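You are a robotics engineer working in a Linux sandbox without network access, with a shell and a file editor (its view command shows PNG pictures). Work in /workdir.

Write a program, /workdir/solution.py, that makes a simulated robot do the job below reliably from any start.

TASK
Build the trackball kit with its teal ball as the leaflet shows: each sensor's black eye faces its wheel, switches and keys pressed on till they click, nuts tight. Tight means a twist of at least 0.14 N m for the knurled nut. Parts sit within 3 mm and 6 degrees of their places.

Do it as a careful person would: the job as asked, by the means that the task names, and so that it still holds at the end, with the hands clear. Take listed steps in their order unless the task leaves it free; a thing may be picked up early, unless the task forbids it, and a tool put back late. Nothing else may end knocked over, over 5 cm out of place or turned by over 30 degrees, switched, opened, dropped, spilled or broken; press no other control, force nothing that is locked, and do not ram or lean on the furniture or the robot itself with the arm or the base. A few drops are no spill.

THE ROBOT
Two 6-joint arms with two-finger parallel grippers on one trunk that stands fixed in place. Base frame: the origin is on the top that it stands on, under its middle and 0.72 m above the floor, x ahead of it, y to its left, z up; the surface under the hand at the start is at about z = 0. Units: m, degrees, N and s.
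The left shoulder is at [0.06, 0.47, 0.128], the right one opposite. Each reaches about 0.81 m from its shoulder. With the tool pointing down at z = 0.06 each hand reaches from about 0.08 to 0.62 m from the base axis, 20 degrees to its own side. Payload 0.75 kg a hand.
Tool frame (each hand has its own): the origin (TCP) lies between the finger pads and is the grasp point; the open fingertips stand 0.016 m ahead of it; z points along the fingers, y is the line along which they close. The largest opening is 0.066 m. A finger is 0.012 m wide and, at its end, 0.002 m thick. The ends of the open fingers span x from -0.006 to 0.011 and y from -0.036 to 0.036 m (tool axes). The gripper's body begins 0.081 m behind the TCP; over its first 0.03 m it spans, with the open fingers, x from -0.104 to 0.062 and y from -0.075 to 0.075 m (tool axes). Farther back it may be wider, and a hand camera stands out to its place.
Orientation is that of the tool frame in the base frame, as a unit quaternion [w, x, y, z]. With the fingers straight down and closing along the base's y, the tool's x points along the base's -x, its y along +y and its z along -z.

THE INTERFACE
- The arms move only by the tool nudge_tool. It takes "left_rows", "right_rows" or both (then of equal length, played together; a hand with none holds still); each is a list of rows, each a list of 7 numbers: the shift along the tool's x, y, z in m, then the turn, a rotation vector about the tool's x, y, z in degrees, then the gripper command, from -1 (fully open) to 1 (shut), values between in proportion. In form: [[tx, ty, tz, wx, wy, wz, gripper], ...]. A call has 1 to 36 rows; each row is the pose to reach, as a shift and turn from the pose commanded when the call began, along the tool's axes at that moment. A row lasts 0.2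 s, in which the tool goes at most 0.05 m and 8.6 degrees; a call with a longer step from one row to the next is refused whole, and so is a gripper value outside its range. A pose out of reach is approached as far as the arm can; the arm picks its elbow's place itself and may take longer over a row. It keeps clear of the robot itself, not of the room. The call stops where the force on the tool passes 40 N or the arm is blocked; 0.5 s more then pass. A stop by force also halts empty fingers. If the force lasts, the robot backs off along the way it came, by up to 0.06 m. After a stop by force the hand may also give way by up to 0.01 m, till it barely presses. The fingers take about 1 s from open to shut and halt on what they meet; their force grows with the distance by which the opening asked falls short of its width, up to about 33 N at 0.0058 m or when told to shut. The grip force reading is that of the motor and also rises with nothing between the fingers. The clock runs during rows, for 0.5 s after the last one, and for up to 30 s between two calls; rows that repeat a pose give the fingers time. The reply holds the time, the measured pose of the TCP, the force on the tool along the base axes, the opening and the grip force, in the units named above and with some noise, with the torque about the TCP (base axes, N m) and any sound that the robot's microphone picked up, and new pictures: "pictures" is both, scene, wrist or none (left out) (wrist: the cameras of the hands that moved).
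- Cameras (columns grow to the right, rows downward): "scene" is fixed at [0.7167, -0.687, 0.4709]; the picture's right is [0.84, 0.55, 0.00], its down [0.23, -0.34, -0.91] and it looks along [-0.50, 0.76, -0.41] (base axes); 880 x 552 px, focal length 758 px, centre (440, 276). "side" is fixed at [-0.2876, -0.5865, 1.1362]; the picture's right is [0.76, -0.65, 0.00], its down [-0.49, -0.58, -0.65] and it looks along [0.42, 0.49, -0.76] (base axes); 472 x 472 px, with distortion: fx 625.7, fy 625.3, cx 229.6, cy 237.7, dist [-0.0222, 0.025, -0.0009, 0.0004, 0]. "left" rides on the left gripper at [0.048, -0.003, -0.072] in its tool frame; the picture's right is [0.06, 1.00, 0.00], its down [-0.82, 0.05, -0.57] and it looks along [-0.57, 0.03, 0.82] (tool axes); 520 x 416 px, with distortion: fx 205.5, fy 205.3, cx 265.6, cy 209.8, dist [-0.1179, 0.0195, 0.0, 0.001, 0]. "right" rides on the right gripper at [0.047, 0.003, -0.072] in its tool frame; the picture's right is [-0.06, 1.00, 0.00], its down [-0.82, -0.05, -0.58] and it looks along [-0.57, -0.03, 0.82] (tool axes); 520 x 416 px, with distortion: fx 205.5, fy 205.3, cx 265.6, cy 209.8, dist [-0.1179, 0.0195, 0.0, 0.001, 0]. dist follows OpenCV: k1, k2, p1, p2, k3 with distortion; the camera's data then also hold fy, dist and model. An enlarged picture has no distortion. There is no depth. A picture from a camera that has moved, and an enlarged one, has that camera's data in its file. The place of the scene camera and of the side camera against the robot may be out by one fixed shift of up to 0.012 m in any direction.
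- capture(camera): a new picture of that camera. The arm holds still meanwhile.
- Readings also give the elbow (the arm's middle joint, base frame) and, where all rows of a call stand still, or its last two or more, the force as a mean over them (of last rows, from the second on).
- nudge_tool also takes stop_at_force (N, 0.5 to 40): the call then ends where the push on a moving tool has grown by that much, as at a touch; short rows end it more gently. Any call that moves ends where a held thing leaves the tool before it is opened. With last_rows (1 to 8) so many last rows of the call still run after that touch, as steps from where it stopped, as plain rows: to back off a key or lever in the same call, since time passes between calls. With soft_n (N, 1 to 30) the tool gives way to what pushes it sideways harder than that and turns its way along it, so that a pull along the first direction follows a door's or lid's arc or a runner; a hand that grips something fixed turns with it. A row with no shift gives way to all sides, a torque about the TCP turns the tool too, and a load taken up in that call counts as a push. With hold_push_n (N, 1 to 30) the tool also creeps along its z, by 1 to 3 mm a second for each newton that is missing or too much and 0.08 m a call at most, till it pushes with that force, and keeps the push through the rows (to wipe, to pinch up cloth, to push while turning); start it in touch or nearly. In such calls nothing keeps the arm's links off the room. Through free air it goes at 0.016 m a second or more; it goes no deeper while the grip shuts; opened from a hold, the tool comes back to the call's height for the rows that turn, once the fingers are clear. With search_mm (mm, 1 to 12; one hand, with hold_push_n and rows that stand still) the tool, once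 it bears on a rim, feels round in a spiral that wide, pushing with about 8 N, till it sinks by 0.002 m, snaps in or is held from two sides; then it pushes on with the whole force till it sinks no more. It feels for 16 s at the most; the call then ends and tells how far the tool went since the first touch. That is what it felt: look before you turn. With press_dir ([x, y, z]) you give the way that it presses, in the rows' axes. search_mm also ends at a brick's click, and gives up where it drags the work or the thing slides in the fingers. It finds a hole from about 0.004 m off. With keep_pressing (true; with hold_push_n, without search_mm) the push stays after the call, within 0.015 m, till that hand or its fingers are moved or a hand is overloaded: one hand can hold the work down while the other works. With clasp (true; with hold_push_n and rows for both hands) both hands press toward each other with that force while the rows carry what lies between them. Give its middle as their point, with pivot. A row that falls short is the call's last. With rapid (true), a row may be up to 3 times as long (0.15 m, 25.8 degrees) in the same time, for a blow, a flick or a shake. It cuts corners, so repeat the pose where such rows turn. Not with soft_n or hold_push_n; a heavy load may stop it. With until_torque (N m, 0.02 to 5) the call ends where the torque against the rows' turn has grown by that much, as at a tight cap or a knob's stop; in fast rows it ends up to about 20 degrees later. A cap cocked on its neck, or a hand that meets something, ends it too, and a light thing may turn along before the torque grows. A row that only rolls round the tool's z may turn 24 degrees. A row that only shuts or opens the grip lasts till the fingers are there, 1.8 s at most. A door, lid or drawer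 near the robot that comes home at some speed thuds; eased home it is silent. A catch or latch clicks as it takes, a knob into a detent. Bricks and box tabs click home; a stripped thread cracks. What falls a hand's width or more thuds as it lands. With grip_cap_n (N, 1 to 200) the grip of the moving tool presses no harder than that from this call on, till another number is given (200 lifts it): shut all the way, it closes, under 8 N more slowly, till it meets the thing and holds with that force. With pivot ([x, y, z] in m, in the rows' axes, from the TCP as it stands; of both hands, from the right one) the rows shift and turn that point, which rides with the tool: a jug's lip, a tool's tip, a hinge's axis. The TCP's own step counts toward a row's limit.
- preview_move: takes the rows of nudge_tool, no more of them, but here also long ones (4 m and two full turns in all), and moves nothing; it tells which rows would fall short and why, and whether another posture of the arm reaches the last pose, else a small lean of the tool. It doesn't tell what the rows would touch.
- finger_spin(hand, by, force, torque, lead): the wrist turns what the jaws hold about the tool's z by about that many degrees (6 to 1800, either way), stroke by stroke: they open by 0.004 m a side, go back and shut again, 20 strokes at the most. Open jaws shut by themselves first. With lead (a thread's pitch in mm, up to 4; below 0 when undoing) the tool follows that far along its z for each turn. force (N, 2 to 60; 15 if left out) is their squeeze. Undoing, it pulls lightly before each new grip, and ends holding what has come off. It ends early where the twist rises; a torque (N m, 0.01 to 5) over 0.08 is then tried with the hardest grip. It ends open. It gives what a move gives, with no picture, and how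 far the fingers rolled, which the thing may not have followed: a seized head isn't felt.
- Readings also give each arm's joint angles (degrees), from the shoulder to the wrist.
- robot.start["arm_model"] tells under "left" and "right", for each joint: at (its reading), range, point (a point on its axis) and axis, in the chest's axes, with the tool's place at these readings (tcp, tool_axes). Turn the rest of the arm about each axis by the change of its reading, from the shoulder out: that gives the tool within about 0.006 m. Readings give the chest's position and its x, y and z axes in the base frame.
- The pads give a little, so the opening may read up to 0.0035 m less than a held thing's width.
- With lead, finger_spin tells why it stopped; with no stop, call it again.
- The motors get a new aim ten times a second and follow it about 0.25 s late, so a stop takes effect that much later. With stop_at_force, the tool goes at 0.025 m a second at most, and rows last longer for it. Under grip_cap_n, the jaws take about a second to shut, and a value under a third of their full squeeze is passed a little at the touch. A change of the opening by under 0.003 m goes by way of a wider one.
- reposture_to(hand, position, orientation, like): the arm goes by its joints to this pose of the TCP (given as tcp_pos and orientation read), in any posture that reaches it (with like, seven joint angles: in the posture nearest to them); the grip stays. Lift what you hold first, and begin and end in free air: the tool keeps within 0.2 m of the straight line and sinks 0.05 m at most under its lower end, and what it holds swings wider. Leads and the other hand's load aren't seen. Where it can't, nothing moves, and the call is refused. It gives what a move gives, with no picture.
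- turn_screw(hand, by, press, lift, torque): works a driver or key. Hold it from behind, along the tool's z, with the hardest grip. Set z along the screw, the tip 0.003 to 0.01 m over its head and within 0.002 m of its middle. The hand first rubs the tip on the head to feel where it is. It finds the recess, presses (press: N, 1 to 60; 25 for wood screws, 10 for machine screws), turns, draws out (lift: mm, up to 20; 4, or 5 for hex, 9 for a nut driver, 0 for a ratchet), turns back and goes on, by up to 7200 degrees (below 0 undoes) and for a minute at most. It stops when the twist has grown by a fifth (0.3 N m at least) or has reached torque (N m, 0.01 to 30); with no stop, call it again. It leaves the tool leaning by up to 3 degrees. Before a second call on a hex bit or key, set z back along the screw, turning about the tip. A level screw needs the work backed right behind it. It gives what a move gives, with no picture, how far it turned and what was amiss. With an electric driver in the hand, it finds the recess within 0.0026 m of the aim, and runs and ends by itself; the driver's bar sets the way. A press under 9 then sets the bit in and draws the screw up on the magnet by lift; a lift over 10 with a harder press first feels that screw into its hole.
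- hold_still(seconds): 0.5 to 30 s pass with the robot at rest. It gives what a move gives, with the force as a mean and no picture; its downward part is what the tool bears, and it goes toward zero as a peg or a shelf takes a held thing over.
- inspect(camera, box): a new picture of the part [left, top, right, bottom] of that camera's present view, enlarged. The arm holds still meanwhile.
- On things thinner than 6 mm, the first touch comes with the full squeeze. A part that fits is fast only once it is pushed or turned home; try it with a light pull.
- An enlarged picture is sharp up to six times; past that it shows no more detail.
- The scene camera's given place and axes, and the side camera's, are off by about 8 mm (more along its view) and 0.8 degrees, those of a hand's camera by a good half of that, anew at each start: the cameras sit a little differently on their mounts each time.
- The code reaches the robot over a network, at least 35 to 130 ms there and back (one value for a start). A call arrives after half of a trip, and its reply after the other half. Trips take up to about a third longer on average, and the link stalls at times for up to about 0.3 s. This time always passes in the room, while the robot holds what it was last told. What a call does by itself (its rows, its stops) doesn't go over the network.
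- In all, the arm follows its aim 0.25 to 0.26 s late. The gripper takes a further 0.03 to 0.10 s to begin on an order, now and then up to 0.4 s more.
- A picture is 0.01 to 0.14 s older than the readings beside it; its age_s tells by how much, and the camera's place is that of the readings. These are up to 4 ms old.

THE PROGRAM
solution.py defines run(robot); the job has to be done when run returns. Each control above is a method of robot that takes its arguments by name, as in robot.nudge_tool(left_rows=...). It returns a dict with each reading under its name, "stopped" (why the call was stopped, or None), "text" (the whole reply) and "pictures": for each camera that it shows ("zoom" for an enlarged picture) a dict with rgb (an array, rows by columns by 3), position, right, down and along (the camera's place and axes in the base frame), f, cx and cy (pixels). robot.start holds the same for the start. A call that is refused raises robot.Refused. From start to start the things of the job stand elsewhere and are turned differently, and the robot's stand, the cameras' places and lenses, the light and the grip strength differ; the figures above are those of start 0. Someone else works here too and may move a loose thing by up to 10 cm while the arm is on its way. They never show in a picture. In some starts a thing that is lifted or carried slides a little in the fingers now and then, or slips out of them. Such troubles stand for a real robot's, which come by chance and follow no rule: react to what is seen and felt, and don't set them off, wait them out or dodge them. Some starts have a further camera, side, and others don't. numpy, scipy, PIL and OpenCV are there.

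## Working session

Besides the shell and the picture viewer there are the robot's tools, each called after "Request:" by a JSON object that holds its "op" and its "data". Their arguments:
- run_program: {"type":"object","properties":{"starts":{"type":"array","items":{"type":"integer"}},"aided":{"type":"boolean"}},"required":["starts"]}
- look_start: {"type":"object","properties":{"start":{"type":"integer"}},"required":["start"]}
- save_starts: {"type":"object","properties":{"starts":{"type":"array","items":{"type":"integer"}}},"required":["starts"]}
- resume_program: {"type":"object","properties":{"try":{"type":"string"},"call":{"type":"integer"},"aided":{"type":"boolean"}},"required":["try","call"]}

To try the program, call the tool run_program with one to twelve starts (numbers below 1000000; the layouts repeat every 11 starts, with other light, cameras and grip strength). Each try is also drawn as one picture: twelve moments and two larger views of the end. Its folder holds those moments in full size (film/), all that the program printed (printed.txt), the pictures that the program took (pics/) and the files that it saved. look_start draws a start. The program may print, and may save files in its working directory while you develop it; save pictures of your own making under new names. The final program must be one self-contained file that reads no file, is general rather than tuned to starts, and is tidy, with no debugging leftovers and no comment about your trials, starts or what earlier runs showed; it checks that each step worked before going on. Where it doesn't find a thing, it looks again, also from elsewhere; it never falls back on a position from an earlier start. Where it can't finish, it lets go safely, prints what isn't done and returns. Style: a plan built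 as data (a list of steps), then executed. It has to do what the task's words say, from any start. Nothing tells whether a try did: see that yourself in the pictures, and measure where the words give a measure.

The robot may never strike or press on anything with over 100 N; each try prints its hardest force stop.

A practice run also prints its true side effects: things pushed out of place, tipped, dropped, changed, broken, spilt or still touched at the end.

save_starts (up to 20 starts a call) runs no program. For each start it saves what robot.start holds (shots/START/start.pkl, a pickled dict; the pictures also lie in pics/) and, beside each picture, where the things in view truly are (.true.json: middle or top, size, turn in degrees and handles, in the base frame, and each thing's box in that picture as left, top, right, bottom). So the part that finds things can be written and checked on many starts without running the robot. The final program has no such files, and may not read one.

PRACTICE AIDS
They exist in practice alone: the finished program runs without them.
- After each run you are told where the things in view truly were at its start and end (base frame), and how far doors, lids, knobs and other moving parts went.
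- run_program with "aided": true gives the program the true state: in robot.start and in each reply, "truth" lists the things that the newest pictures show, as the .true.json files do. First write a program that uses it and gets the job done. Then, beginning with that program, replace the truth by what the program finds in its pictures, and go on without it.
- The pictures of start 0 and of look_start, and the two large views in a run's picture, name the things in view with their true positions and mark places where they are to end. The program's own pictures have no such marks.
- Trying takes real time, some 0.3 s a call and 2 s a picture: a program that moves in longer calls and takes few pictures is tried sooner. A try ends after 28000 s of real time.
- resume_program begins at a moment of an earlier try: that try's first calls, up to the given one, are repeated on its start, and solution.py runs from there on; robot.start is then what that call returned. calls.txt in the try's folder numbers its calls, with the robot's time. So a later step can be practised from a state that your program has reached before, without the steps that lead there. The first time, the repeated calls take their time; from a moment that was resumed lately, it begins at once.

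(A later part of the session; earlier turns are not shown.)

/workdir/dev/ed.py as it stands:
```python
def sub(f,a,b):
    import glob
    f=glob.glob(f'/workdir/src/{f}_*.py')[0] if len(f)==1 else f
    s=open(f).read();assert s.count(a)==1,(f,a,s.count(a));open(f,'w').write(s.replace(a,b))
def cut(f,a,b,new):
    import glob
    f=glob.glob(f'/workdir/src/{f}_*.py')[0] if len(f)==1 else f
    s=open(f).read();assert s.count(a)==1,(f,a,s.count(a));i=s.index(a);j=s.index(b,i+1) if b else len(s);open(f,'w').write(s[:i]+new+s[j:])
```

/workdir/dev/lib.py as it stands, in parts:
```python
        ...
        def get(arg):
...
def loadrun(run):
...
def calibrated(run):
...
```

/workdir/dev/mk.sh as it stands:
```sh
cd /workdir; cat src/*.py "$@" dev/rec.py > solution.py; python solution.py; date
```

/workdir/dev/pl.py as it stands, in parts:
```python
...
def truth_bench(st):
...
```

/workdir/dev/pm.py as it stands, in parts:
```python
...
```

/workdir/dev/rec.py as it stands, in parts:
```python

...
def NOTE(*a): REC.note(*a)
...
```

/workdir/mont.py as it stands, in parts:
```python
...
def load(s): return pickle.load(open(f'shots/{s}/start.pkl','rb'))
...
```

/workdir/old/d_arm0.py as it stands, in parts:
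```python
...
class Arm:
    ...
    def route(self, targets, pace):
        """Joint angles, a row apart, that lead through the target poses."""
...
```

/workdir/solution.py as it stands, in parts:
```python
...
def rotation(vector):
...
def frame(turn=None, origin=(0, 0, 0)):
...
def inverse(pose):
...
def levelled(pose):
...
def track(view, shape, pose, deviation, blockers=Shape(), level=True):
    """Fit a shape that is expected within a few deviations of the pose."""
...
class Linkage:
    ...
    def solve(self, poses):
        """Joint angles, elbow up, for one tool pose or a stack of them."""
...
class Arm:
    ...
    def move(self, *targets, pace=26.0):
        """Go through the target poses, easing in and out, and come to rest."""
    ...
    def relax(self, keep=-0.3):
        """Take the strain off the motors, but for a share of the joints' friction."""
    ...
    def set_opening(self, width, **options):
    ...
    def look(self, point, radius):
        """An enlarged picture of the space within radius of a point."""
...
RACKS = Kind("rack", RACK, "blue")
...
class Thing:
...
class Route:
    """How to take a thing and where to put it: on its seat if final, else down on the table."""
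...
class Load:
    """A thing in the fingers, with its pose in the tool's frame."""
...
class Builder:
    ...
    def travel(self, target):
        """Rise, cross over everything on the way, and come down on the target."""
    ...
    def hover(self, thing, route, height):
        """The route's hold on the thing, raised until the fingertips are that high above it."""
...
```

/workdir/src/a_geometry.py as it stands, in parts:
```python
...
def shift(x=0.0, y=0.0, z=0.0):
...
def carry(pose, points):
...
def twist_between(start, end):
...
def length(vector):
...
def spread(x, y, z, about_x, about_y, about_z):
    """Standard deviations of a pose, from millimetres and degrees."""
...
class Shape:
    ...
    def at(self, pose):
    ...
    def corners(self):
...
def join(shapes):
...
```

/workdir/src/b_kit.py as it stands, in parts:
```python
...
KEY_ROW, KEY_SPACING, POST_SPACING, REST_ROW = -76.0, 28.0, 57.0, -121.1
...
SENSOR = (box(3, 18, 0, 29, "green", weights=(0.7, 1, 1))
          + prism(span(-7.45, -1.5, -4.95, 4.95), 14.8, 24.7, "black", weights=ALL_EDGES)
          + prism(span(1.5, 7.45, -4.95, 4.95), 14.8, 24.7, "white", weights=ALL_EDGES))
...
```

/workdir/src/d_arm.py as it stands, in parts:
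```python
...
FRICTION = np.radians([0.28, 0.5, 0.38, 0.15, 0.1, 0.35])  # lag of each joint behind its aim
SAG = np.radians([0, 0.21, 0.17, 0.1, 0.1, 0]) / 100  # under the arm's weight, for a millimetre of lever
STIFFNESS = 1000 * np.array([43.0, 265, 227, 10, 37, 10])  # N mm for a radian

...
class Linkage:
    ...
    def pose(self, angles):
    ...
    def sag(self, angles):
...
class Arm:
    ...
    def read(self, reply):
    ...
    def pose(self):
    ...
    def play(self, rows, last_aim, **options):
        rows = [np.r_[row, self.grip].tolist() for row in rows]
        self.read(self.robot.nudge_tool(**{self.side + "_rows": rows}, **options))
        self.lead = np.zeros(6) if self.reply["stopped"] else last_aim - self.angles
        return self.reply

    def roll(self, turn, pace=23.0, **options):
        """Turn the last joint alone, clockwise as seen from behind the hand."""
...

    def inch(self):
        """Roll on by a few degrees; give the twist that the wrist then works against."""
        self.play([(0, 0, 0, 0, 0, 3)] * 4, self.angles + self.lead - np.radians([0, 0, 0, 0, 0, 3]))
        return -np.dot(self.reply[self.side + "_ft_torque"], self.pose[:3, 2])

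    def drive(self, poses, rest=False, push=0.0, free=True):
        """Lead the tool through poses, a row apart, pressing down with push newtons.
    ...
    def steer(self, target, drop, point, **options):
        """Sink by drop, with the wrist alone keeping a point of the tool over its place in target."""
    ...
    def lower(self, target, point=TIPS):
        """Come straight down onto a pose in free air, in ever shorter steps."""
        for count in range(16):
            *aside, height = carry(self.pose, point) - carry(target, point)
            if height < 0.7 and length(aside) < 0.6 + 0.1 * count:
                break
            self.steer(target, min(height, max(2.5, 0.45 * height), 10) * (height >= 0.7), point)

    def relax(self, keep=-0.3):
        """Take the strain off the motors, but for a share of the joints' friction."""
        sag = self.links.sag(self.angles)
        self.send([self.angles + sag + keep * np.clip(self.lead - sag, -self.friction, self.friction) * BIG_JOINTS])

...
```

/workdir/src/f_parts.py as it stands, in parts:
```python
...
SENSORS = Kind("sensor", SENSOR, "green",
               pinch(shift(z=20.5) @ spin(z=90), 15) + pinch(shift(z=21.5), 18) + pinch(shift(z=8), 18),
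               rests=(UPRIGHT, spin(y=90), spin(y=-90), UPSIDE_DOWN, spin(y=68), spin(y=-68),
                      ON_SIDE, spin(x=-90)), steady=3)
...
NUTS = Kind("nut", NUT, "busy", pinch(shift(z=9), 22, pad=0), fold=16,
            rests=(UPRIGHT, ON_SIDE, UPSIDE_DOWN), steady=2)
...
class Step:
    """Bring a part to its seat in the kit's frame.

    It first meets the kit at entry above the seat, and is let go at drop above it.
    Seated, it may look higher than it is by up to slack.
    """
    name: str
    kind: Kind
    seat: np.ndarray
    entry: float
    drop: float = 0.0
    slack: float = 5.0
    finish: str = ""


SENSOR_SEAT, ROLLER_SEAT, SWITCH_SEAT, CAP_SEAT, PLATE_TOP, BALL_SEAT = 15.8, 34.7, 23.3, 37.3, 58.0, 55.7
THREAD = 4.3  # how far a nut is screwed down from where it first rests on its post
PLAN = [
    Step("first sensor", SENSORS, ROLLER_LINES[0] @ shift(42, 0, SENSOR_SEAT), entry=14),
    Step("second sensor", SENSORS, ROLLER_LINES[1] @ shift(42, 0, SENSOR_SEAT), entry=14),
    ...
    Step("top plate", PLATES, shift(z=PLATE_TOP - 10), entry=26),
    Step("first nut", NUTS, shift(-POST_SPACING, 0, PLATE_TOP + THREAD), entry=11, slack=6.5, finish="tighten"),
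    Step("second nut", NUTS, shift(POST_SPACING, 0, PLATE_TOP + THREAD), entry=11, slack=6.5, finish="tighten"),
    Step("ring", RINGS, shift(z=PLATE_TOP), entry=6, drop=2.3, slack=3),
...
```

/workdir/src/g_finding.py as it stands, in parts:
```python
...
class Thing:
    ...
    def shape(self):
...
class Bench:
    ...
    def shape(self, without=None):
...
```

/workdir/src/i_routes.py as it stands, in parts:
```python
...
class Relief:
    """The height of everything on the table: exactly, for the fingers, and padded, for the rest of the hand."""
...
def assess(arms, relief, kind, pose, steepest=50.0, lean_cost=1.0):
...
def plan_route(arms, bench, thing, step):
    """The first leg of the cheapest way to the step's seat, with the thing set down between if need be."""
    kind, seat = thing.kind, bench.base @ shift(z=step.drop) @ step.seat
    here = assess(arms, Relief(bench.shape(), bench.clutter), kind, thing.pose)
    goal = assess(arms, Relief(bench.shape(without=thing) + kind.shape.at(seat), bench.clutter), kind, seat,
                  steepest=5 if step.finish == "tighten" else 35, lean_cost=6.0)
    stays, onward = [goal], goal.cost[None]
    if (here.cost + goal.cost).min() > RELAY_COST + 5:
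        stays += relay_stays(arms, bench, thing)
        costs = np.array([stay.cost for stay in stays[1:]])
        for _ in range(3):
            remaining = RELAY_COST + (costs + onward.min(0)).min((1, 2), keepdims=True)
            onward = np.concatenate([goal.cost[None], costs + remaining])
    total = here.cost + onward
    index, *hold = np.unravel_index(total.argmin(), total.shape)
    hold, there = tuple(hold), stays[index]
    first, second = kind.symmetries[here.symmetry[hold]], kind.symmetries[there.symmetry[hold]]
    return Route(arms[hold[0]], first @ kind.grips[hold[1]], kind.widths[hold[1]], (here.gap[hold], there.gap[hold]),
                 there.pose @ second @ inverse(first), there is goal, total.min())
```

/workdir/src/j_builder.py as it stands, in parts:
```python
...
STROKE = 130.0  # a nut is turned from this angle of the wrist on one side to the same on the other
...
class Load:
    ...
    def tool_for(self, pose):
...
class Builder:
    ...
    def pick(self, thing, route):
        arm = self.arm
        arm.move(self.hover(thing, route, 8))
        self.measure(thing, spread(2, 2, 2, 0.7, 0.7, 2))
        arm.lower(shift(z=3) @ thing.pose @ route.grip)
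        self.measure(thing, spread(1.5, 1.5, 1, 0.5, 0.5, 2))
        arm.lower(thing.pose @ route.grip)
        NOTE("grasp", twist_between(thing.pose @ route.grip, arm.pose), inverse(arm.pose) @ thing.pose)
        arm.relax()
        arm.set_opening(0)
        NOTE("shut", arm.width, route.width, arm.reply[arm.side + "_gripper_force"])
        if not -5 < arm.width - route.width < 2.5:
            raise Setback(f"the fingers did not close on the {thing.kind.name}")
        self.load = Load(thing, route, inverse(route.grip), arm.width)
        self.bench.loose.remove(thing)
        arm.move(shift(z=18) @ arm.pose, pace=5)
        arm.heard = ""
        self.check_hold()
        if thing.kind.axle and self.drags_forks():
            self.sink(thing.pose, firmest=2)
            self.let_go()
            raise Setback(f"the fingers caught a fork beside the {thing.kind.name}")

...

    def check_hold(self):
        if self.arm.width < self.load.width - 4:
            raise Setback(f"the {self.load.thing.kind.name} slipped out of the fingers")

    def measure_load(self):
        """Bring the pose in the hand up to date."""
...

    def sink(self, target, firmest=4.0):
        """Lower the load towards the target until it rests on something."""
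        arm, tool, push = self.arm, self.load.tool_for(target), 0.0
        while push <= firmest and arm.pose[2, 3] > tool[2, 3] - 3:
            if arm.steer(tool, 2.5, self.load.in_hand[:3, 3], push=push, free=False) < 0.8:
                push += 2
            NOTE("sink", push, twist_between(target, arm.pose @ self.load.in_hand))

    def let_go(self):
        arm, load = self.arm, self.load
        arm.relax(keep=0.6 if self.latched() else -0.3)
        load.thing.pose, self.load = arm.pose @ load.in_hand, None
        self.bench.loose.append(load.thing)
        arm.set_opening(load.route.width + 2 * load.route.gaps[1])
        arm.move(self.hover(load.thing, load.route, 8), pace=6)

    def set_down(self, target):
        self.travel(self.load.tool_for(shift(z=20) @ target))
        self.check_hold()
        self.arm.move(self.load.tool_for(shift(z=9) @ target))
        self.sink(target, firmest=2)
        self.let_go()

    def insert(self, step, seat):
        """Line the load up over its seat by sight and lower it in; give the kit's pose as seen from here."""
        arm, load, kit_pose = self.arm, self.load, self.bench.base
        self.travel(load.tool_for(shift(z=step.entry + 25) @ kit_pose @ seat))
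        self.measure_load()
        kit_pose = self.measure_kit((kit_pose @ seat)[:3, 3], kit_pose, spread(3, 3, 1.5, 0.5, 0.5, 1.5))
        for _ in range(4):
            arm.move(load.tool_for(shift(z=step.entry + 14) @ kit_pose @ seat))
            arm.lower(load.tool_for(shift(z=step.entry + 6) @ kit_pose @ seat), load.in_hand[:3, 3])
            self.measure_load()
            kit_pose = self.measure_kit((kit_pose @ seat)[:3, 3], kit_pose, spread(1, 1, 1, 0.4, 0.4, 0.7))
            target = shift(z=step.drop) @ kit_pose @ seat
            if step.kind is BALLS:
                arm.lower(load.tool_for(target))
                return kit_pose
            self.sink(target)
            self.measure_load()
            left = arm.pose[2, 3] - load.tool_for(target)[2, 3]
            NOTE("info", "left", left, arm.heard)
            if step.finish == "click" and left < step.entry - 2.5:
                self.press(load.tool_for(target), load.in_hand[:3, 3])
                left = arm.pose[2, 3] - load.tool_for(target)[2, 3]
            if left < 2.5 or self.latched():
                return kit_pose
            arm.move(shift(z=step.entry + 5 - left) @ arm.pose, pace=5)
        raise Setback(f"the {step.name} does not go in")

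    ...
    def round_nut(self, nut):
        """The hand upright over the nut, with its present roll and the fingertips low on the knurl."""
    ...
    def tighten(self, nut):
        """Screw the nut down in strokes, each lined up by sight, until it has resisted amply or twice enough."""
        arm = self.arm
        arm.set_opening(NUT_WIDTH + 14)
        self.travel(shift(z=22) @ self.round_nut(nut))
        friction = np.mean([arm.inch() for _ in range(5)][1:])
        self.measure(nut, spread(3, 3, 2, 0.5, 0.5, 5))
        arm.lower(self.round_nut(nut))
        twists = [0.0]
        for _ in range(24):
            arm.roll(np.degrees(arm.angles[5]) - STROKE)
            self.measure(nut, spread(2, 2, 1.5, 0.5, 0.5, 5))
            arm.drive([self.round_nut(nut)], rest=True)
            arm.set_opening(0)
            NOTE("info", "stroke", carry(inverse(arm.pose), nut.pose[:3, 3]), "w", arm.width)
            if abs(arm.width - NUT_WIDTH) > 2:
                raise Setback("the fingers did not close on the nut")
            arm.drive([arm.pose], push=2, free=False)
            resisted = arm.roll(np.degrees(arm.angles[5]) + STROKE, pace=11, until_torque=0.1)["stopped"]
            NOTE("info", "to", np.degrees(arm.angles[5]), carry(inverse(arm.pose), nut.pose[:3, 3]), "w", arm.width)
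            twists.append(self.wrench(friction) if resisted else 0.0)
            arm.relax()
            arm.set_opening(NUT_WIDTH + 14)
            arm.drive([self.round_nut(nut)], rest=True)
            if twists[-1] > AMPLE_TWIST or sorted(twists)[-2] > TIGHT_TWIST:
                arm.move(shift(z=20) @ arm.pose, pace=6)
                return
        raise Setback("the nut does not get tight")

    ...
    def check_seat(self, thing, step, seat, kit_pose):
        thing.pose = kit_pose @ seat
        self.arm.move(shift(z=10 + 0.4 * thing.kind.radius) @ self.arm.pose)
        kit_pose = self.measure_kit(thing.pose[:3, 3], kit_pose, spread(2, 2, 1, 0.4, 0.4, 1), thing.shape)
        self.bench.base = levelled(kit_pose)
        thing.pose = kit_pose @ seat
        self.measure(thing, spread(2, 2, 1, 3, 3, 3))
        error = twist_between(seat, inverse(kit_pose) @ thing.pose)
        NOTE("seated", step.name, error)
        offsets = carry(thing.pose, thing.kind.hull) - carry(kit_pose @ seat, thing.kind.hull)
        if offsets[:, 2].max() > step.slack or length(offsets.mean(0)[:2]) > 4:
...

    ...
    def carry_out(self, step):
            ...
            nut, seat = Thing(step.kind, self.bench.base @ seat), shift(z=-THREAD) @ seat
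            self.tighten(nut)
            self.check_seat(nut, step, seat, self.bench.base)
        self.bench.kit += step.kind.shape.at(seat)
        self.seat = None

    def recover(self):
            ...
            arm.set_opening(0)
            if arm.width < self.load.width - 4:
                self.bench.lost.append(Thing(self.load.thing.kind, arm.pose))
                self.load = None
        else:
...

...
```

```bash
cd /workdir/dev; python3 lg.py 024_start248 ring | cut -c1-900;python3 lg.py 024_start249 ring | cut -c1-1200; python3 lg.py 024_start247 plate | cut -c1-1200; python3 lg.py 024_start251 rest | cut -c1-700; python3 lg.py 024_start242 "yellow switch" | cut -c1-500; python3 pm.py 024 248:1025 249:s0 247:s0 247:s1 251:s0 242:s0
```

```text
== ring left c3 w7.6 g7.0 7.0  @1003; meas 0.78 z1.8 [0.3 1.0 1.5 0.4 -0.2 0.2] @1006; meas 0.74 z1.7 [-0.7 0.5 -0.1 0.1 -0.2 0.1] @1008; meas 0.58 z1.5 [-0.1 0.1 -0.2 -0.0 0.1 -0.2] @1025; SETBACK stopped in row 1 (left hand): the force on the tool passed its limit at 47 N (the readings are from after the stop); the commanded pose is now the measured one @1027; INFO follow 0.5 -0.5 1.9 -0.2 0.0 0.0 0.0; INFO follow 0.5 0.0 0.0 -0.2 0.0 0.0 0.0; 
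== ring left c3 w7.6 g7.0 7.0  @1033; meas 0.75 z2.0 [0.3 -0.8 0.5 0.0 -0.0 -0.2] @1037; meas 0.75 z2.1 [-0.1 0.1 0.1 -0.0 -0.2 0.2] @1039; meas 0.75 z2.0 [-0.0 0.2 -0.2 -0.0 -0.1 0.1] @1044; grasp [-0.1 -0.4 0.2 0.1 1.0 -0.2]; shut 6.7; load 0.70 [0.3 0.1 0.3 -0.9 -1.0 1.6] @1051; kit 0.67 [0.7 -0.1 0.2 0.6 0.4 0.2]; load 0.76 [0.3 0.2 0.3 -0.4 -1.5 1.8] @1057; kit 0.65 [0.3 0.2 0.2 -0.5 -0.1 -0.1]; sink p0(-0.3 -0.4 5.7); p0(-0.0 -1.1 3.1); p0(0.2 -1.1 0.5); p0(0.3 -1.1 -1.1); p2(0.3 -1.1 -1.2); p4(0.3 -1.1 -1.2); p6(0.4 -1.1 -1.3); load 0.78 [0.3 0.2 0.3 -0.3 -1.5 1.8] @1066; INFO left -1.6 ; kit 0.68 [-0.2 -0.3 -0.3 0.0 -0.0 0.0]; meas 0.82 z58.3 [0.3 -0.6 0.3 -0.0 -0.2 0.0] @1072; SEATED [0.3 -0.6 0.3 -0.0 -0.2 0.0]; 

== ring left c4 w7.6 g7.0 7.0  @1067; meas 0.00 z-0.2 [1.5 -9.5 -0.5 0.0 -0.0 1.5] @1072; SETBACK the ring is not where it was seen @1072; INFO follow 0.5 -0.6 -0.4 -0.8 -0.0 0.0 -0.0; INFO follow 0.5 -0.1 -0.0 -1.0 -0.0 0.0 0.0; 
== ring left c3 w7.6 g7.0 7.0  @1085; meas 0.79 z-0.4 [-0.1 -0.8 -0.7 0.3 0.6 -0.2] @1088; meas 0.78 z-0.5 [-0.1 -0.1 -0.0 0.0 0.0 0.1] @1090; meas 0.75 z-0.7 [-0.2 0.1 -0.2 -0.0 -0.0 0.1] @1094; grasp [0.5 -0.4 0.4 0.1 0.1 0.0]; shut 6.0; load 0.74 [-0.6 -0.3 -0.2 0.5 0.1 1.0] @1103; kit 0.59 [-0.0 -0.1 -0.5 0.1 0.7 -0.1]; load 0.78 [-0.5 -0.4 -0.3 0.7 -0.1 1.9] @1109; kit 0.58 [-0.2 -0.1 -0.1 -0.1 0.1 -0.0]; sink p0(0.2 -0.3 7.0); p0(-0.1 0.2 3.9); p0(-0.1 0.1 2.5); p0(0.0 0.3 0.3); p2(0.1 -0.5 -0.1); p4(0.2 -0.5 -0.1); p6(0.1 -0.5 -0.2); load 0.80 [-0.4 -0.3 -0.1 0.3 -0.4 2.0] @1118; INFO left -1.0 ; kit 0.66 [0.1 0.2 -0.3 -0.0 0.1 0.0]; meas 0.76 z57.9 [0.2 0.0 0.8 0.2 -0.5 -0.3] @1124; SEATED [-0.0 0.2 0.8 0.5 0.2 -0.3]; 

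== top plate left c4 w20.6 g7.0 7.0  @622; meas 0.76 z-1.3 [-0.1 -1.4 -1.6 0.1 0.1 -0.1] @628; meas 0.69 z-1.3 [-0.1 0.2 0.1 0.1 -0.1 0.0] @630; meas 0.65 z-1.0 [0.0 -0.5 0.3 -0.1 -0.0 0.0] @635; grasp [0.4 0.0 0.0 0.2 0.1 0.0]; shut 20.2; load 0.85 [0.2 0.5 1.7 -3.1 0.1 -0.1] @641; kit 0.64 [-0.3 0.2 0.7 -0.2 0.0 -0.0]; load 0.84 [0.1 0.5 1.7 -3.0 0.1 -0.2] @646; kit 0.66 [0.2 0.1 -0.0 -0.0 -0.0 0.0]; sink p2(0.2 -0.2 31.8); p2(-0.2 0.7 26.3); p2(-0.5 0.5 24.1); p2(-0.3 0.3 22.1); p2(-0.4 0.7 18.9); p2(-0.5 0.4 14.7); p2(0.5 0.4 12.1); p2(-0.2 0.8 9.2); p2(-0.0 0.3 3.9); p2(-1.0 0.7 0.0); p2(-0.4 0.5 -2.3); p4(7.1 1.0 0.3); p6(6.9 0.7 -0.2); SETBACK the top plate slipped out of the fingers @660; INFO follow 0.5 -0.6 0.5 0.3 -0.0 0.0 -0.0; INFO follow 0.5 -0.1 0.0 0.4 -0.0 -0.0 0.0; INFO follow 0.5 0.1 0.2 0.2 -0.0 0.0 0.0; INFO follow 0.5 0.0 0.2 0.2 -0.0 -0.0 0.0; 
== top plate left c17 w20.6 g7.0 7.0  @769; meas 0.78 z5.8 [-0.5 -0.1 -0.9 -0.9 -1.0 0.0] @772; meas 0.77 z6.5 [0.0 -0.5 0.7 -0.1 0.1 -0.1] @774; meas 0.72 z6.5 [-0.3 0.0 -0.0 -0.0 0.0 0.0] @779; grasp [0.0 -0.3 0.4 0.1 -0.2 -0.5]; shut 20.0; load 0.85 [-0.3 -0.0 0.0 -0.2 0.3 -0.7] @787; kit 0.69 [0.4 -0.3 0.8 -0.1 0.1 0.0]; load 0.83 [-0.3 0.0 0.0 -0.2 0.2 -0.7] @794; kit 0.68 [-0.4 0.0 0.4 -0.1 0.1 -0.1]; sink p0(0.1 0.1 27.6); p2(0.1 -0.0 27.0); p2(-0.1 0.7 21.8); p2(0.3 0.1 17.8); p2(0.2 0.2 13.8); p2(0.1 -0.1 9.7); p2(-0.4 0.6 3.6); p2(0.5 0.5 -1.3); p2(0.4 0.0 -2.6); p4(0.4 -0.2 -2.9); p6(0.3 -0.2 -3.5); load 0.81 [-0.2 0.5 -2.9 -4.1 0.3 -0.8] @807; INFO left -2.8 ; kit 0.64 [0.3 -0.2 -0.2 0.1 -0.1 0.1]; meas 0.80 z48.9 [0.2 -0.9 -0.1 0.3 0.1 0.1] @813; SEATED [0.9 0.2 -0.1 -0.1 0.3 0.1]; 

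== wrist rest right c21 w38 g7.0 7.0 RELAY 161.0 -38.0 @1124; meas 0.75 z-1.4 [1.1 -0.0 -2.3 1.7 -0.1 0.0] @1127; meas 0.01 z-0.8 [1.6 0.2 0.6 0.0 0.1 -0.6] @1129; SETBACK the wrist rest is not where it was seen @1129; INFO follow 0.6 -0.4 0.2 -0.0 -0.0 0.0 0.0; INFO follow 0.6 -0.1 -0.0 -0.1 -0.0 0.0 -0.0; 
== wrist rest right c22 w38 g7.0 7.0 RELAY 161.0 -39.0 @1145; meas 0.75 z-1.4 [0.3 -0.1 -2.3 2.0 -0.1 0.0] @1149; meas 0.69 z-0.8 [0.2 -0.5 0.6 -0.0 0.1 0.1] @1151; meas 0.67 z-0.5 [-0.2 0.3 0.3 -0.1 0.1 0.1] @1156; grasp [-0.2 -0.5 -0.2 0.1 -0.2 -0.1]; shut 37.4; load 0.76 [-0.8 -0.4 -0.4 -0.8 0.1 -0.4] @1161; sink p0(0.7 1.0 7.0); p0(0.7 0.2 4.2); p0(0.4 1.0 1.1); p0(0.8 2.0 0.0); p2(0.7 1.9 -0.8); p4(0.6 1.9 -0.9); 
== wrist rest left c10 w38 g7.0 7.0  @1172; meas 0.82 z-0.1 [-0.8 -0.5 0.8 0.5 -0.4 -0.2] @1177; meas 0.80 z0.3 [-0.2 -0.0 0.4 -0.2 0.1 0.1] @1179; meas 0.76 z0.7 [-0.5 0.0 0.4 -0.2 0.2 0.0] @1185; grasp [0.1 -0.8 -0.5 0.6 0.0 0.0]; shut 37.1; load 0.81 [-0.2 -0.0 -1.6 -0.1 2.1 0.1] @1191; kit 0.73 [-0.4 -0.2 -0.4 -0.1 0.6 0.0]; load 0.83 [-0.3 -0.1 -1.6 -0.0 2.1 0.1] @1196; kit 0.74 [0.6 -0.4 1.2 0.1 -0.2 -0.1]; sink p0(-0.5 0.4 12.7); p0(0.0 -0.1 10.0); p0(-0.6 0.7 7.7); p0(-0.1 0.4 5.3); p0(-0.1 0.3 2.8); p0(0.3 0.2 0.4); p2(0.4 0.2 0.2); p4(0.4 0.1 0.2); p6(0.3 -0.1 -0.1); load 0.84 [-0.0 -0.0 -1.6 -0.1 2.1 0.0] @1207; INFO left 0.0 ; kit 0.74 [-0.6 0.5 -0.5 0.2 -0.1 0.1]; meas 0.84 z17.

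== yellow switch left c3 w14 g7.0 7.0  @499; meas 0.00 z2.2 [-0.0 -18.7 2.1 0.1 -0.0 0.8] @504; SETBACK the yellow switch is not where it was seen @504; INFO follow 0.5 0.6 0.5 0.6 -0.0 -0.0 -0.0; INFO follow 0.5 -0.0 -0.0 0.3 0.0 -0.0 0.0; 
== yellow switch left c3 w14 g7.0 7.0  @521; meas 0.68 z-0.2 [-0.3 0.5 -0.3 0.7 0.6 0.4] @525; meas 0.61 z1.1 [0.1 0.7 1.3 -0.1 -0.2 -0.0] @527; meas 0.65 z1.6 [0.0 -0.1 0.5 -0.4 -0.3 -0.1] @532; grasp [0.6 0.3 -0.2 0.3 0.6 -0.1]; shut 12.9; load 0.81 [0.3 0.2 0.7 -0.5 -1.3 -0.6] @538; kit 0.67 [-0.4 0.3 0.8 0.5 -0.4 0.0]; load 0.80 [0.4 0.3 0.3 -0.6 -1.6 -0.7] @545; kit 0.66 [-0.1 0.2 -0.4 -0.0 -0.4 0.2]; sink p0(0.5 -0.2 8.7); p0(0.6 -0.1 6.3); p0(-0.3 -0.9 3.2); p0(0.1 -0.7 0.9); p2(0.2 -0.7 
```

View /workdir/dev/v/a.png

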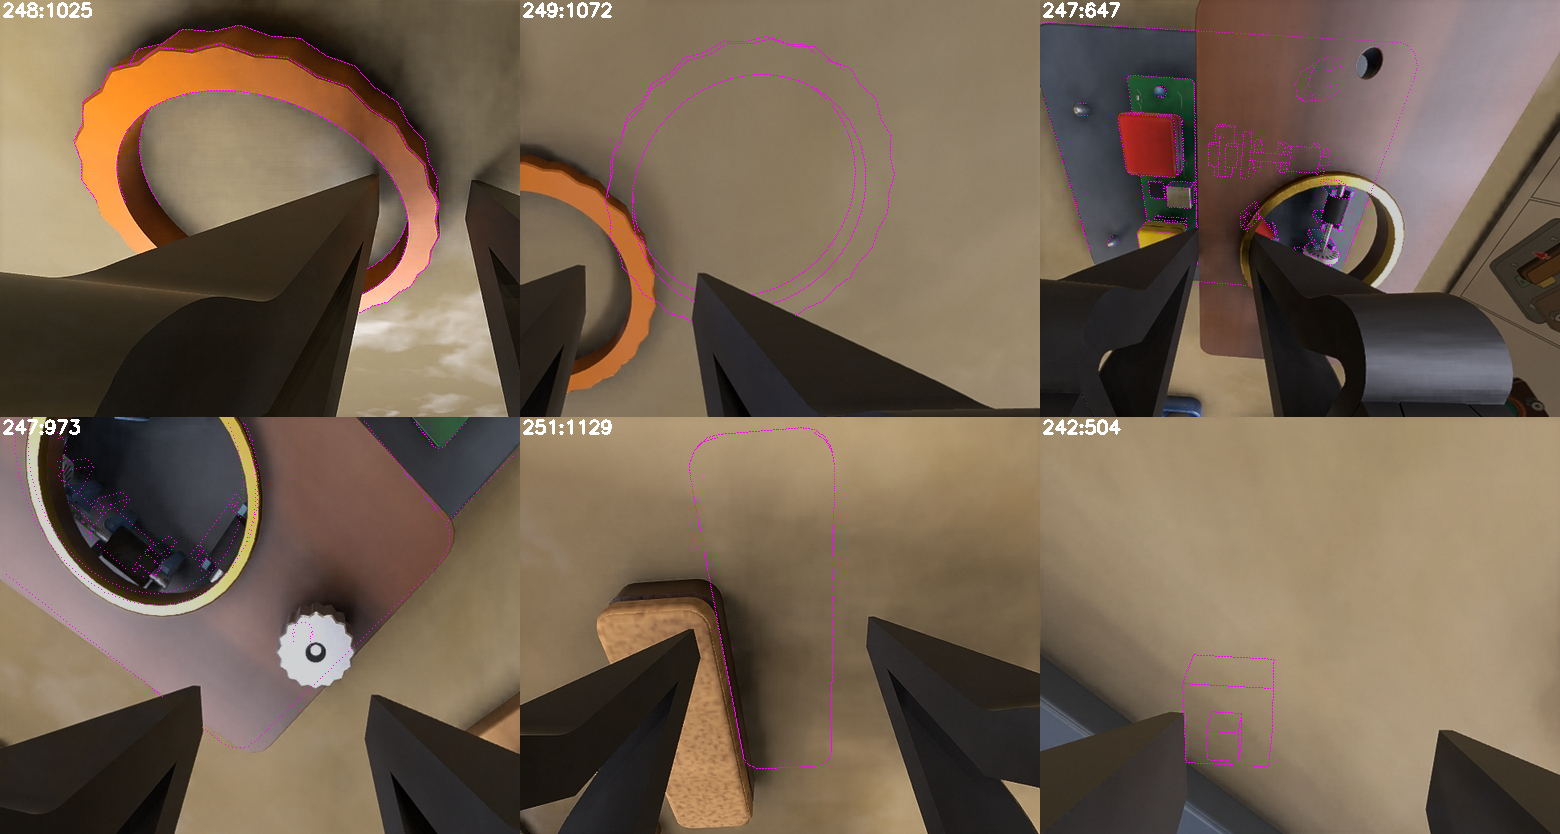

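```bash
cd /workdir/dev; python3 - <<'E'
from lib import *
A,view,st,log,notes,base=calibrated('024_start247')
a=A['left']
for i in range(642,668):
    if log[i][0]=='nudge_tool':
        a.read(log[i][2]);r=log[i][1].get('left_rows') or [[0]*7];print(i,len(r),a.pose[:3,3],round(a.width,1),log[i][2]['left_force'],log[i][2].get('heard'),log[i][2].get('stopped'))
print(base[:3,3])
for n in notes:
    if 620<n[0]<775 and n[1] in('lead',): print(n[0],n[2],round(n[3]),[(k,round(l,2),p[:3,3].round()) for k,l,p in n[4] if k=='top plate'],n[5]) if any(k=='top plate' for k,l,p in n[4]) else 0
    if 620<n[0]<775 and n[1]=='measure': print(n[0],n[4][:3,3],n[4][2,:3])
E
python3 pm.py 024 247:665 247:667 247:772 247:779
```

```text
642 4 [304.2  -14.66 108.82] 19.8 [-3.7, 5.3, -3.0] None None
643 1 [305.1  -15.96 105.92] 19.8 [3.9, -9.6, 1.6] None None
644 1 [304.09 -14.66 104.72] 19.8 [1.3, -0.6, -0.4] None None
647 1 [304.49 -15.15 104.32] 19.8 [1.9, -3.7, 1.3] None None
648 1 [304.19 -14.35  98.83] 19.8 [3.8, -6.6, 1.8] None None
649 1 [303.88 -14.34  96.62] 19.8 [0.0, 1.2, 0.9] None None
650 1 [304.08 -14.54  94.63] 19.8 [-2.1, 4.4, 0.8] None None
651 1 [303.98 -14.23  91.43] 19.8 [0.9, -2.9, 2.9] None None
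652 1 [303.87 -14.52  87.23] 19.8 [1.3, -3.4, 1.7] None None
653 1 [304.78 -14.73  84.63] 19.8 [-0.1, -0.5, 2.7] None None
654 1 [304.17 -14.32  81.84] 19.8 [-1.1, 0.9, 0.7] None None
655 1 [304.38 -14.73  76.55] 19.8 [1.3, -3.6, 1.6] None None
656 1 [303.58 -14.53  72.87] 19.8 [-2.2, 4.9, 1.8] None None
657 1 [303.98 -14.72  70.36] 19.8 [-0.2, -1.8, 3.6] None None
658 1 [311.27 -14.22  72.54] 3.6 [5.4, -8.7, 10.4] None None
659 1 [311.36 -14.03  72.57] 3.6 [7.0, -11.6, 10.1] None None
660 1 [311.36 -14.03  72.57] 3.6 [6.7, -11.1, 9.0] None None
661 9 [312.49 -14.3   99.46] 3.1 [7.0, -12.0, 0.7] None None
662 21 [307.6  227.64 172.71] 3.1 [6.5, -5.6, 0.1] None None
663 20 [299.79 471.16 201.92] 3.1 [-1.0, 0.6, -0.1] None None
664 1 [299.49 471.36 201.92] 3.1 [-0.8, 0.7, -1.5] None None
667 1 [299.48 471.26 201.92] 3.1 [-1.6, -0.4, -1.6] None None
[339.82 -12.     0.  ]
622 [263.82 -39.67  37.86] [-0.    0.02  1.  ]
628 [470.35 248.38  -1.31] [0. 0. 1.]
630 [470.25 248.61  -1.26] [ 0. -0.  1.]
635 [470.26 248.13  -0.95] [ 0. -0.  1.]
731 [272.99 472.74  12.  ] 33 [('top plate', 0.8, array([273., 468.,   5.]))] 730
772 [272.18 467.85   5.81] [-0.1  -0.04  0.99]
774 [272.19 467.33   6.54] [-0.1  -0.04  0.99]
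```

View /workdir/dev/v/a.png

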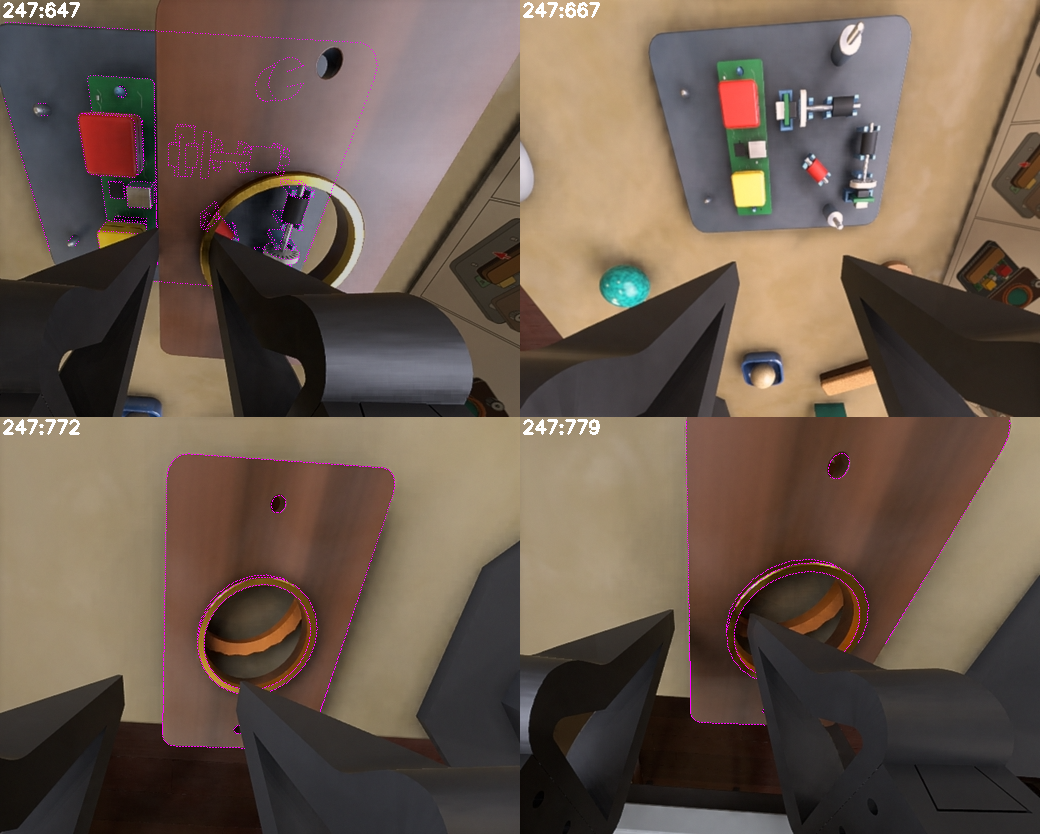

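```bash
cd /workdir; sed -n '/^def run(robot)/,/^import pickle, time/p' runs/019_start101/solution.py | cut -c1-260 | head -40; grep -l "def run" dev/*.py; cat dev/pl.py
```

```text
def run(robot):
    builder = Builder(robot)
    builder.build()
    builder.scout.make_way()

PLAN[:]=[PLAN[10],PLAN[11],PLAN[12]]
_t=Builder.tighten
def tighten(self):
    a=self.arm
    NOTE('state',pickle.dumps((a.side,a.lead,a.friction,a.offsets,a.stand,a.mount)))
    _t(self)
    if 'first' in self.remaining[0].name:
        for k in range(45):
            r=a.play([(0,0,0,0,0,.8)]*3,a.angles+a.lead-np.radians([0,0,0,0,0,.8]))
            if k%5==4: a.look(a.pose[:3,3],60)
            if abs(r[a.side+'_ft_torque'][2])>.5: break
    else:
        for k in range(3):
            r=a.roll(50,1.5,until_torque=.2);a.look(a.pose[:3,3],60)
            if r['stopped']: break
Builder.tighten=tighten


import pickle, time, traceback
def run(robot):
    global REC
    REC=Recorder(robot);t0=time.process_time()
    try: _run(REC)
    except Exception: print(traceback.format_exc()[-700:])
    finally:
        st={k:(v if k!='pictures' else {c:{a:b for a,b in p.items() if a!='rgb'} for c,p in v.items()}) for k,v in robot.start.items()}
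        import resource;REC.note('cpu',round(time.process_time()-t0),resource.getrusage(0).ru_maxrss//1024)
        pickle.dump((st,REC.log,REC.notes),open('log.pkl','wb'))
dev/e1.py
dev/e10.py
dev/e12.py
dev/e2.py
dev/e3.py
dev/e4.py
dev/e5.py
dev/e6.py
dev/e7.py
dev/e8.py
dev/e9.py
dev/lib.py
dev/rec.py
from lib import *
import time
def truth_bench(st):
    r=Rb();r.start=st;arms=[Arm(r,h) for h in('left','right')];b=Bench(arms);sw=['red switch','yellow switch']
    for t in st['truth']:
        nm=TN[t['name']];nm=sw.pop() if nm=='switch' else 'red key' if nm=='key' else nm;k=KINDS[nm]
        P=shift(*np.array(t['centre'])*1e3)@spin(z=t['yaw'])@spin(x=t['tilt'] if nm=='sensor' else 0)@shift(*-k.middle)
        if nm=='base': P[2,3]=0;b.base=P
        else: b.loose.append(Thing(k,P))
        if nm=='idler': b.loose.append(Thing(RACKS,P@shift(0,-40,-32)))
    return arms,b
if __name__=='__main__':
  for s in map(int,sys.argv[1:]):
    arms,b=truth_bench(loadrun(f'011_start{s}')[1]);print('---',s,end=' ')
    for step in PLAN:
        th=[t for t in b.loose if t.kind is step.kind]
        if th:
            th=th[0];print('|',step.name.split()[-1],end=' ')
            for leg in range(5):
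                t0=time.time()
                try: r=plan_route(arms,b,th,step)
                except Setback: print('NONE',end=' ');break
                ln=lambda T:round(np.degrees(np.arccos(np.clip(-(T@r.grip)[2,2],-1,1))))
                print(f'{r.arm.side[0]}{r.cost:.0f}'+(f' t{ln(th.pose)}/{ln(r.target)}' if ln(th.pose)+ln(r.target) else '')+(f' g{r.gaps[0]:.0f}/{r.gaps[1]:.0f}' if min(r.gaps)<7 else '')+(f' w{r.width}' if step.kind is SENSORS else '')+(f' >{r.target[:2,3].round()} {time.time()-t0:.1f}s' if not r.final else ''),end=' ')
                th.pose=r.target
                if r.final: break
            b.loose.remove(th)
        b.kit=b.kit+step.kind.shape.at(step.seat)
    print()
```

```bash
cd /workdir; cp -r src old/src_024; cd dev; python3 - <<'E'
from ed import *
sub('d','''self.lead = np.zeros(6) if self.reply["stopped"] else''','''self.lead = self.links.sag(self.angles) if self.reply["stopped"] else''')
sub('d','''    def inch(self):''','''    def roll_freely(self, angle):
        """Bring the last joint to an angle with nothing in the fingers, which tells its lead."""
        turn = np.degrees(self.angles[5]) - angle
        if not self.roll(turn)["stopped"] and abs(turn) > 2:
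            self.lead[5] = -0.7 * np.sign(turn) * FRICTION[5]

    def inch(self):''')
cut('d','''        for count in range(16):''','''    def relax''','''        for count in range(16):
            *aside, height = carry(self.pose, point) - carry(target, point)
            if height < 0.7 and (length(aside) < 0.6 + 0.1 * count or height < -1.2):
                break
            self.steer(target, np.clip(height, 0, np.clip(0.45 * height, 2.5, 10)), point)
            if self.reply[self.side + "_force"][2] > TOUCH:
                break

''')
sub('d','''STIFFNESS = 1000''','''TOUCH = 14.0  # N; more than the joints' friction shows as in free air
STIFFNESS = 1000''')
E
python3 - <<'E'
from lib import *
# largest upward force reading in single-row free steps
for s in range(242,253):
    d,st,log,notes=loadrun(f'024_start{s}');G=[n[0] for n in notes if n[1]=='grasp'];F=[]
    for g in G:
        for i in range(g-9,g):
            if log[i][0]=='nudge_tool':
                h=[k for k in log[i][1] if 'rows' in k][0][:-5];F.append(log[i][2][h+'_force'][2])
    print(s,np.percentile(F,[50,90,99,100]),end='; ')
E
```

```text
242 [ 3.2   3.98 18.19 20.2 ]; 243 [2.9  3.6  4.23 4.6 ]; 244 [3.1  4.04 4.97 5.  ]; 245 [3.   3.8  4.49 4.7 ]; 246 [ 2.65  3.93 11.23 11.9 ]; 247 [2.9  3.79 4.17 4.3 ]; 248 [2.9  3.9  4.28 4.4 ]; 249 [3.15 3.9  4.4  4.5 ]; 250 [3.05 3.9  4.48 4.7 ]; 251 [2.95 3.7  4.07 4.2 ]; 252 [3.2  4.   4.68 4.8 ]; 
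```

```bash
cd /workdir/dev; python3 - <<'E'
from ed import *
sub('d','TOUCH = 14.0','TOUCH = 11.0')
cut('j','''        arm, tool, push = self.arm''','''    def let_go''','''        arm, tool, push = self.arm, self.load.tool_for(target), 0.0
        while push <= firmest and (left := arm.pose[2, 3] - tool[2, 3]) > -beyond and self.holds_load():
            sunk = arm.steer(tool, min(2.5, left + beyond + 1), self.load.in_hand[:3, 3], push=push, free=False)
            push = push + 2 if sunk < 0.8 else max(push - 2, 0) if sunk > 3.5 else push
            NOTE("sink", push, twist_between(target, arm.pose @ self.load.in_hand))

''')
sub('j','''    def sink(self, target, firmest=4.0):
        """Lower the load towards the target until it rests on something."""''','''    def sink(self, target, firmest=2.0, beyond=3.0):
        """Lower the load until it rests on something, at most a little beyond the target."""''')
sub('j','self.sink(thing.pose, firmest=2)','self.sink(thing.pose)')
sub('j','self.sink(target, firmest=2)','self.sink(target)')
sub('j','''            self.sink(target)
            self.measure_load()''','''            self.sink(target, firmest=4, beyond=1.3)
            if not self.holds_load():
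                return kit_pose
            self.measure_load()''')
sub('j','''    def check_hold(self):
        if self.arm.width < self.load.width - 4:''','''    def holds_load(self):
        return self.arm.width > self.load.width - 4

    def check_hold(self):
        if not self.holds_load():''')
sub('j','''            if arm.width < self.load.width - 4:
                self.bench.lost''','''            self.load.width = arm.width
            if arm.width < 1:
                self.bench.lost''')
sub('j','''        twists = [0.0]
        for _ in range(24):
            arm.roll(np.degrees(arm.angles[5]) - STROKE)
''','''        arm.roll_freely(STROKE)
        twists = [0.0]
        for _ in range(24):
''')
sub('j','''            arm.drive([self.round_nut(nut)], rest=True)
            if twists[-1]''','''            arm.drive([self.round_nut(nut)], rest=True)
            arm.roll_freely(STROKE)
            if twists[-1]''')
sub('j','''            self.tighten(nut)
            self.check_seat(nut, step, seat, self.bench.base)''','''            self.tighten(nut)
            dragged = shift(*(nut.pose - self.bench.base @ seat)[:2, 3]) @ self.bench.base
            self.check_seat(nut, step, seat, dragged)''')
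sub('j','''kit_pose, spread(2, 2, 1, 0.4, 0.4, 1), thing.shape)''','''kit_pose, spread(2, 2, 1, 0.4, 0.4, 2), thing.shape)''')
sub('i','''    here = assess(arms, Relief(bench.shape(), bench.clutter), kind, thing.pose)''','''    raised = shift(z=max(0.0, 0.5 - thing.shape.corners()[:, 2].min())) @ thing.pose
    here = assess(arms, Relief(bench.shape(), bench.clutter), kind, raised)''')
sub('i','''steepest=5 if step.finish == "tighten" else 35,''','''steepest=step.steepest,''')
sub('f','''    slack: float = 5.0
''','''    slack: float = 5.0
    steepest: float = 35.0
''')
sub('f','''Seated, it may look higher than it is by up to slack.''','''The hand leans by steepest degrees at most. Seated, it may look higher than it is by up to slack.''')
sub('f','''    Step("first nut", NUTS, shift(-POST_SPACING, 0, PLATE_TOP + THREAD), entry=11, slack=6.5, finish="tighten"),
    Step("second nut", NUTS, shift(POST_SPACING, 0, PLATE_TOP + THREAD), entry=11, slack=6.5, finish="tighten"),''','''    Step("first nut", NUTS, shift(-POST_SPACING, 0, NUT_START), entry=11, slack=6.5, steepest=5, finish="tighten"),
    Step("second nut", NUTS, shift(POST_SPACING, 0, NUT_START), entry=11, slack=6.5, steepest=5, finish="tighten"),''')
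sub('f','''PLAN = [''','''NUT_START = PLATE_TOP + THREAD
PLAN = [''')
s=open('../src/f_parts.py').read().replace('SENSOR_SEAT), entry=14)','SENSOR_SEAT), entry=14, steepest=50)');open('../src/f_parts.py','w').write(s)
E
cat > fl.py <<'E'
from pl import *
# can a flat sensor go straight into its slot?
for s in range(100,111):
    arms,b=truth_bench(loadrun(f'011_start{s}')[1]);o=f'{s}'
    b.loose=[t for t in b.loose if t.kind is not SENSORS]
    for step in PLAN[:2]:
        seat=b.base@step.seat
        g=assess(arms,Relief(b.shape()+SENSOR.at(seat),b.clutter),SENSORS,seat,steepest=50,lean_cost=0)
        G=SENSORS.grips
        idx=[i for i in range(48,96) if abs(G[i][2,2]+.707)<.01]
        o+=' | '+' '.join(f"{'out' if G[i][0,2]<0 else 'in'}{'Hi' if G[i][2,0]>0 else 'Lo'}:{g.cost[0,i]:.0f}/{g.cost[1,i]:.0f}" for i in idx if np.isfinite(g.cost[:,i]).any())
        b.kit=b.kit+SENSOR.at(step.seat)
    print(o)
E
python3 fl.py
```

```text
100 | inHi:2/inf | outHi:2/2 outLo:2/2
101 | inHi:2/inf | outHi:2/2 outLo:2/2
102 | inHi:2/inf | outHi:2/2 outLo:2/2
103 | inHi:2/inf | outHi:2/5 outLo:2/5
104 | inHi:2/inf | outHi:2/2 outLo:2/2
105 | inHi:2/2 | outHi:inf/3 outLo:inf/3
106 | inHi:2/inf | outHi:2/2 outLo:2/2
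107 | inHi:2/inf | outHi:2/2 outLo:2/2
108 |  | outHi:2/inf outLo:2/inf
109 | inHi:2/inf | outHi:2/2 outLo:2/2
110 | inHi:2/inf | outHi:2/2 outLo:2/2
```

```bash
cd /workdir/dev; cat > res.py <<'E'
from lib import *
# res.py RUN CALL body.py : solution.py that restores the state at that call and runs body(B)
run,c=sys.argv[1],int(sys.argv[2])
A,view,st,log,notes,base=calibrated(run);N=[n for n in notes if n[0]<=c];S={}
for h,a in A.items():
    a.read(st);L=a.links;cmd=L.pose(a.angles+L.sag(a.angles));g=-1
    for l in log[:c]:
        if l[0]!='nudge_tool': continue
        a.read(l[2]);r=l[1].get(h+'_rows');last=l[2]
        if r: cmd=cmd@frame(rotation(np.radians(r[-1][3:6])),np.array(r[-1][:3])*1e3);g=r[-1][6]
        if l[2].get('stopped'): cmd=L.pose(a.angles+L.sag(a.angles))
    S[h]=dict(offsets=a.offsets,stand=a.stand,mount=a.mount,table_tone=a.table_tone,lead=L.solve(cmd)-a.angles,grip=g)
S['start']={k:v for k,v in st.items() if k!='text'};S['last']={k:v for k,v in last.items() if k not in('text','pictures')};S['base']=base
S['loose']=[n for n in N if n[1]=='loose'][-1][2];S['route']=[n for n in N if n[1]=='route'][-1]
S['load']=[n for n in N if n[1]=='load'][-1:];S['kit']=[n[3] for n in N if n[1]=='kit'][-1:]
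open('/tmp/res_part.py','w').write(f'''
import pickle
S=pickle.loads({pickle.dumps(S)!r})
def run(robot):
    robot.start=S['start']
    for p in robot.start['pictures'].values(): p['rgb']=np.zeros((416,520,3),np.uint8)
    B=Builder(robot)
    for a in B.arms: a.read(S['last']);a.__dict__.update(S[a.side])
    NOTE('calib',0,S['base'],[(a.offsets,a.stand,a.mount,a.table_tone) for a in B.arms]);robot.start={{**robot.start,**S['last']}}
    B.bench.base=levelled((S['kit'] or [S['base']])[0]);K={{k.name:k for k in [s.kind for s in PLAN]+[RACKS]}}
    B.bench.loose=[Thing(K[k],p,l) for k,l,p in S['loose']];r=S['route']
    while B.remaining[0].name!=r[2]:
        s=B.remaining.pop(0);B.bench.kit+=s.kind.shape.at(s.seat)
    B.bench.loose=[t for t in B.bench.loose if t.kind is RACKS or t.kind in [s.kind for s in B.remaining[1:]]]
    B.arm=B.arms[r[3]=='right'];route=Route(B.arm,r[8],r[5],r[6],r[9],r[7],r[4])
    body(B,route)
'''+open(sys.argv[3]).read())
os.system('sh mk.sh /tmp/res_part.py')
E
cat > b1.py <<'E'
def body(B,route):
    a=B.arm;th=Thing(SENSORS,S['load'][0][4]);B.load=Load(th,route,inverse(a.pose)@th.pose,a.width)
    T=route.target
    def pic(w):
        v=a.look(T[:3,3]+[0,0,15],35);f=track(v,SENSOR,a.pose@B.load.in_hand if B.load else T,spread(3,3,3,5,10,5));NOTE('measure','sensor',f.quality,f.pose,twist_between(T,f.pose));print(w,round(f.quality,2),(twist_between(T,f.pose)*[1,1,1,57,57,57]).round(1))
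    B.travel(B.load.tool_for(shift(z=20)@T));a.move(B.load.tool_for(shift(z=9)@T));pic('above')
    B.sink(T);pic('sunk');a.relax();pic('relaxed');B.load=None;a.set_opening(32);pic('open');th.pose=T
    a.move(B.hover(th,route,8),pace=6);pic('up')
E
python3 res.py 024_start243 284 b1.py; sed -n 283,286p ../runs/024_start243/calls.txt | cut -c1-100
```

```text
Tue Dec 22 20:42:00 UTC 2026
283 410.1 s nudge_tool
284 410.2 s inspect
285 414.5 s nudge_tool
286 418.7 s nudge_tool
```

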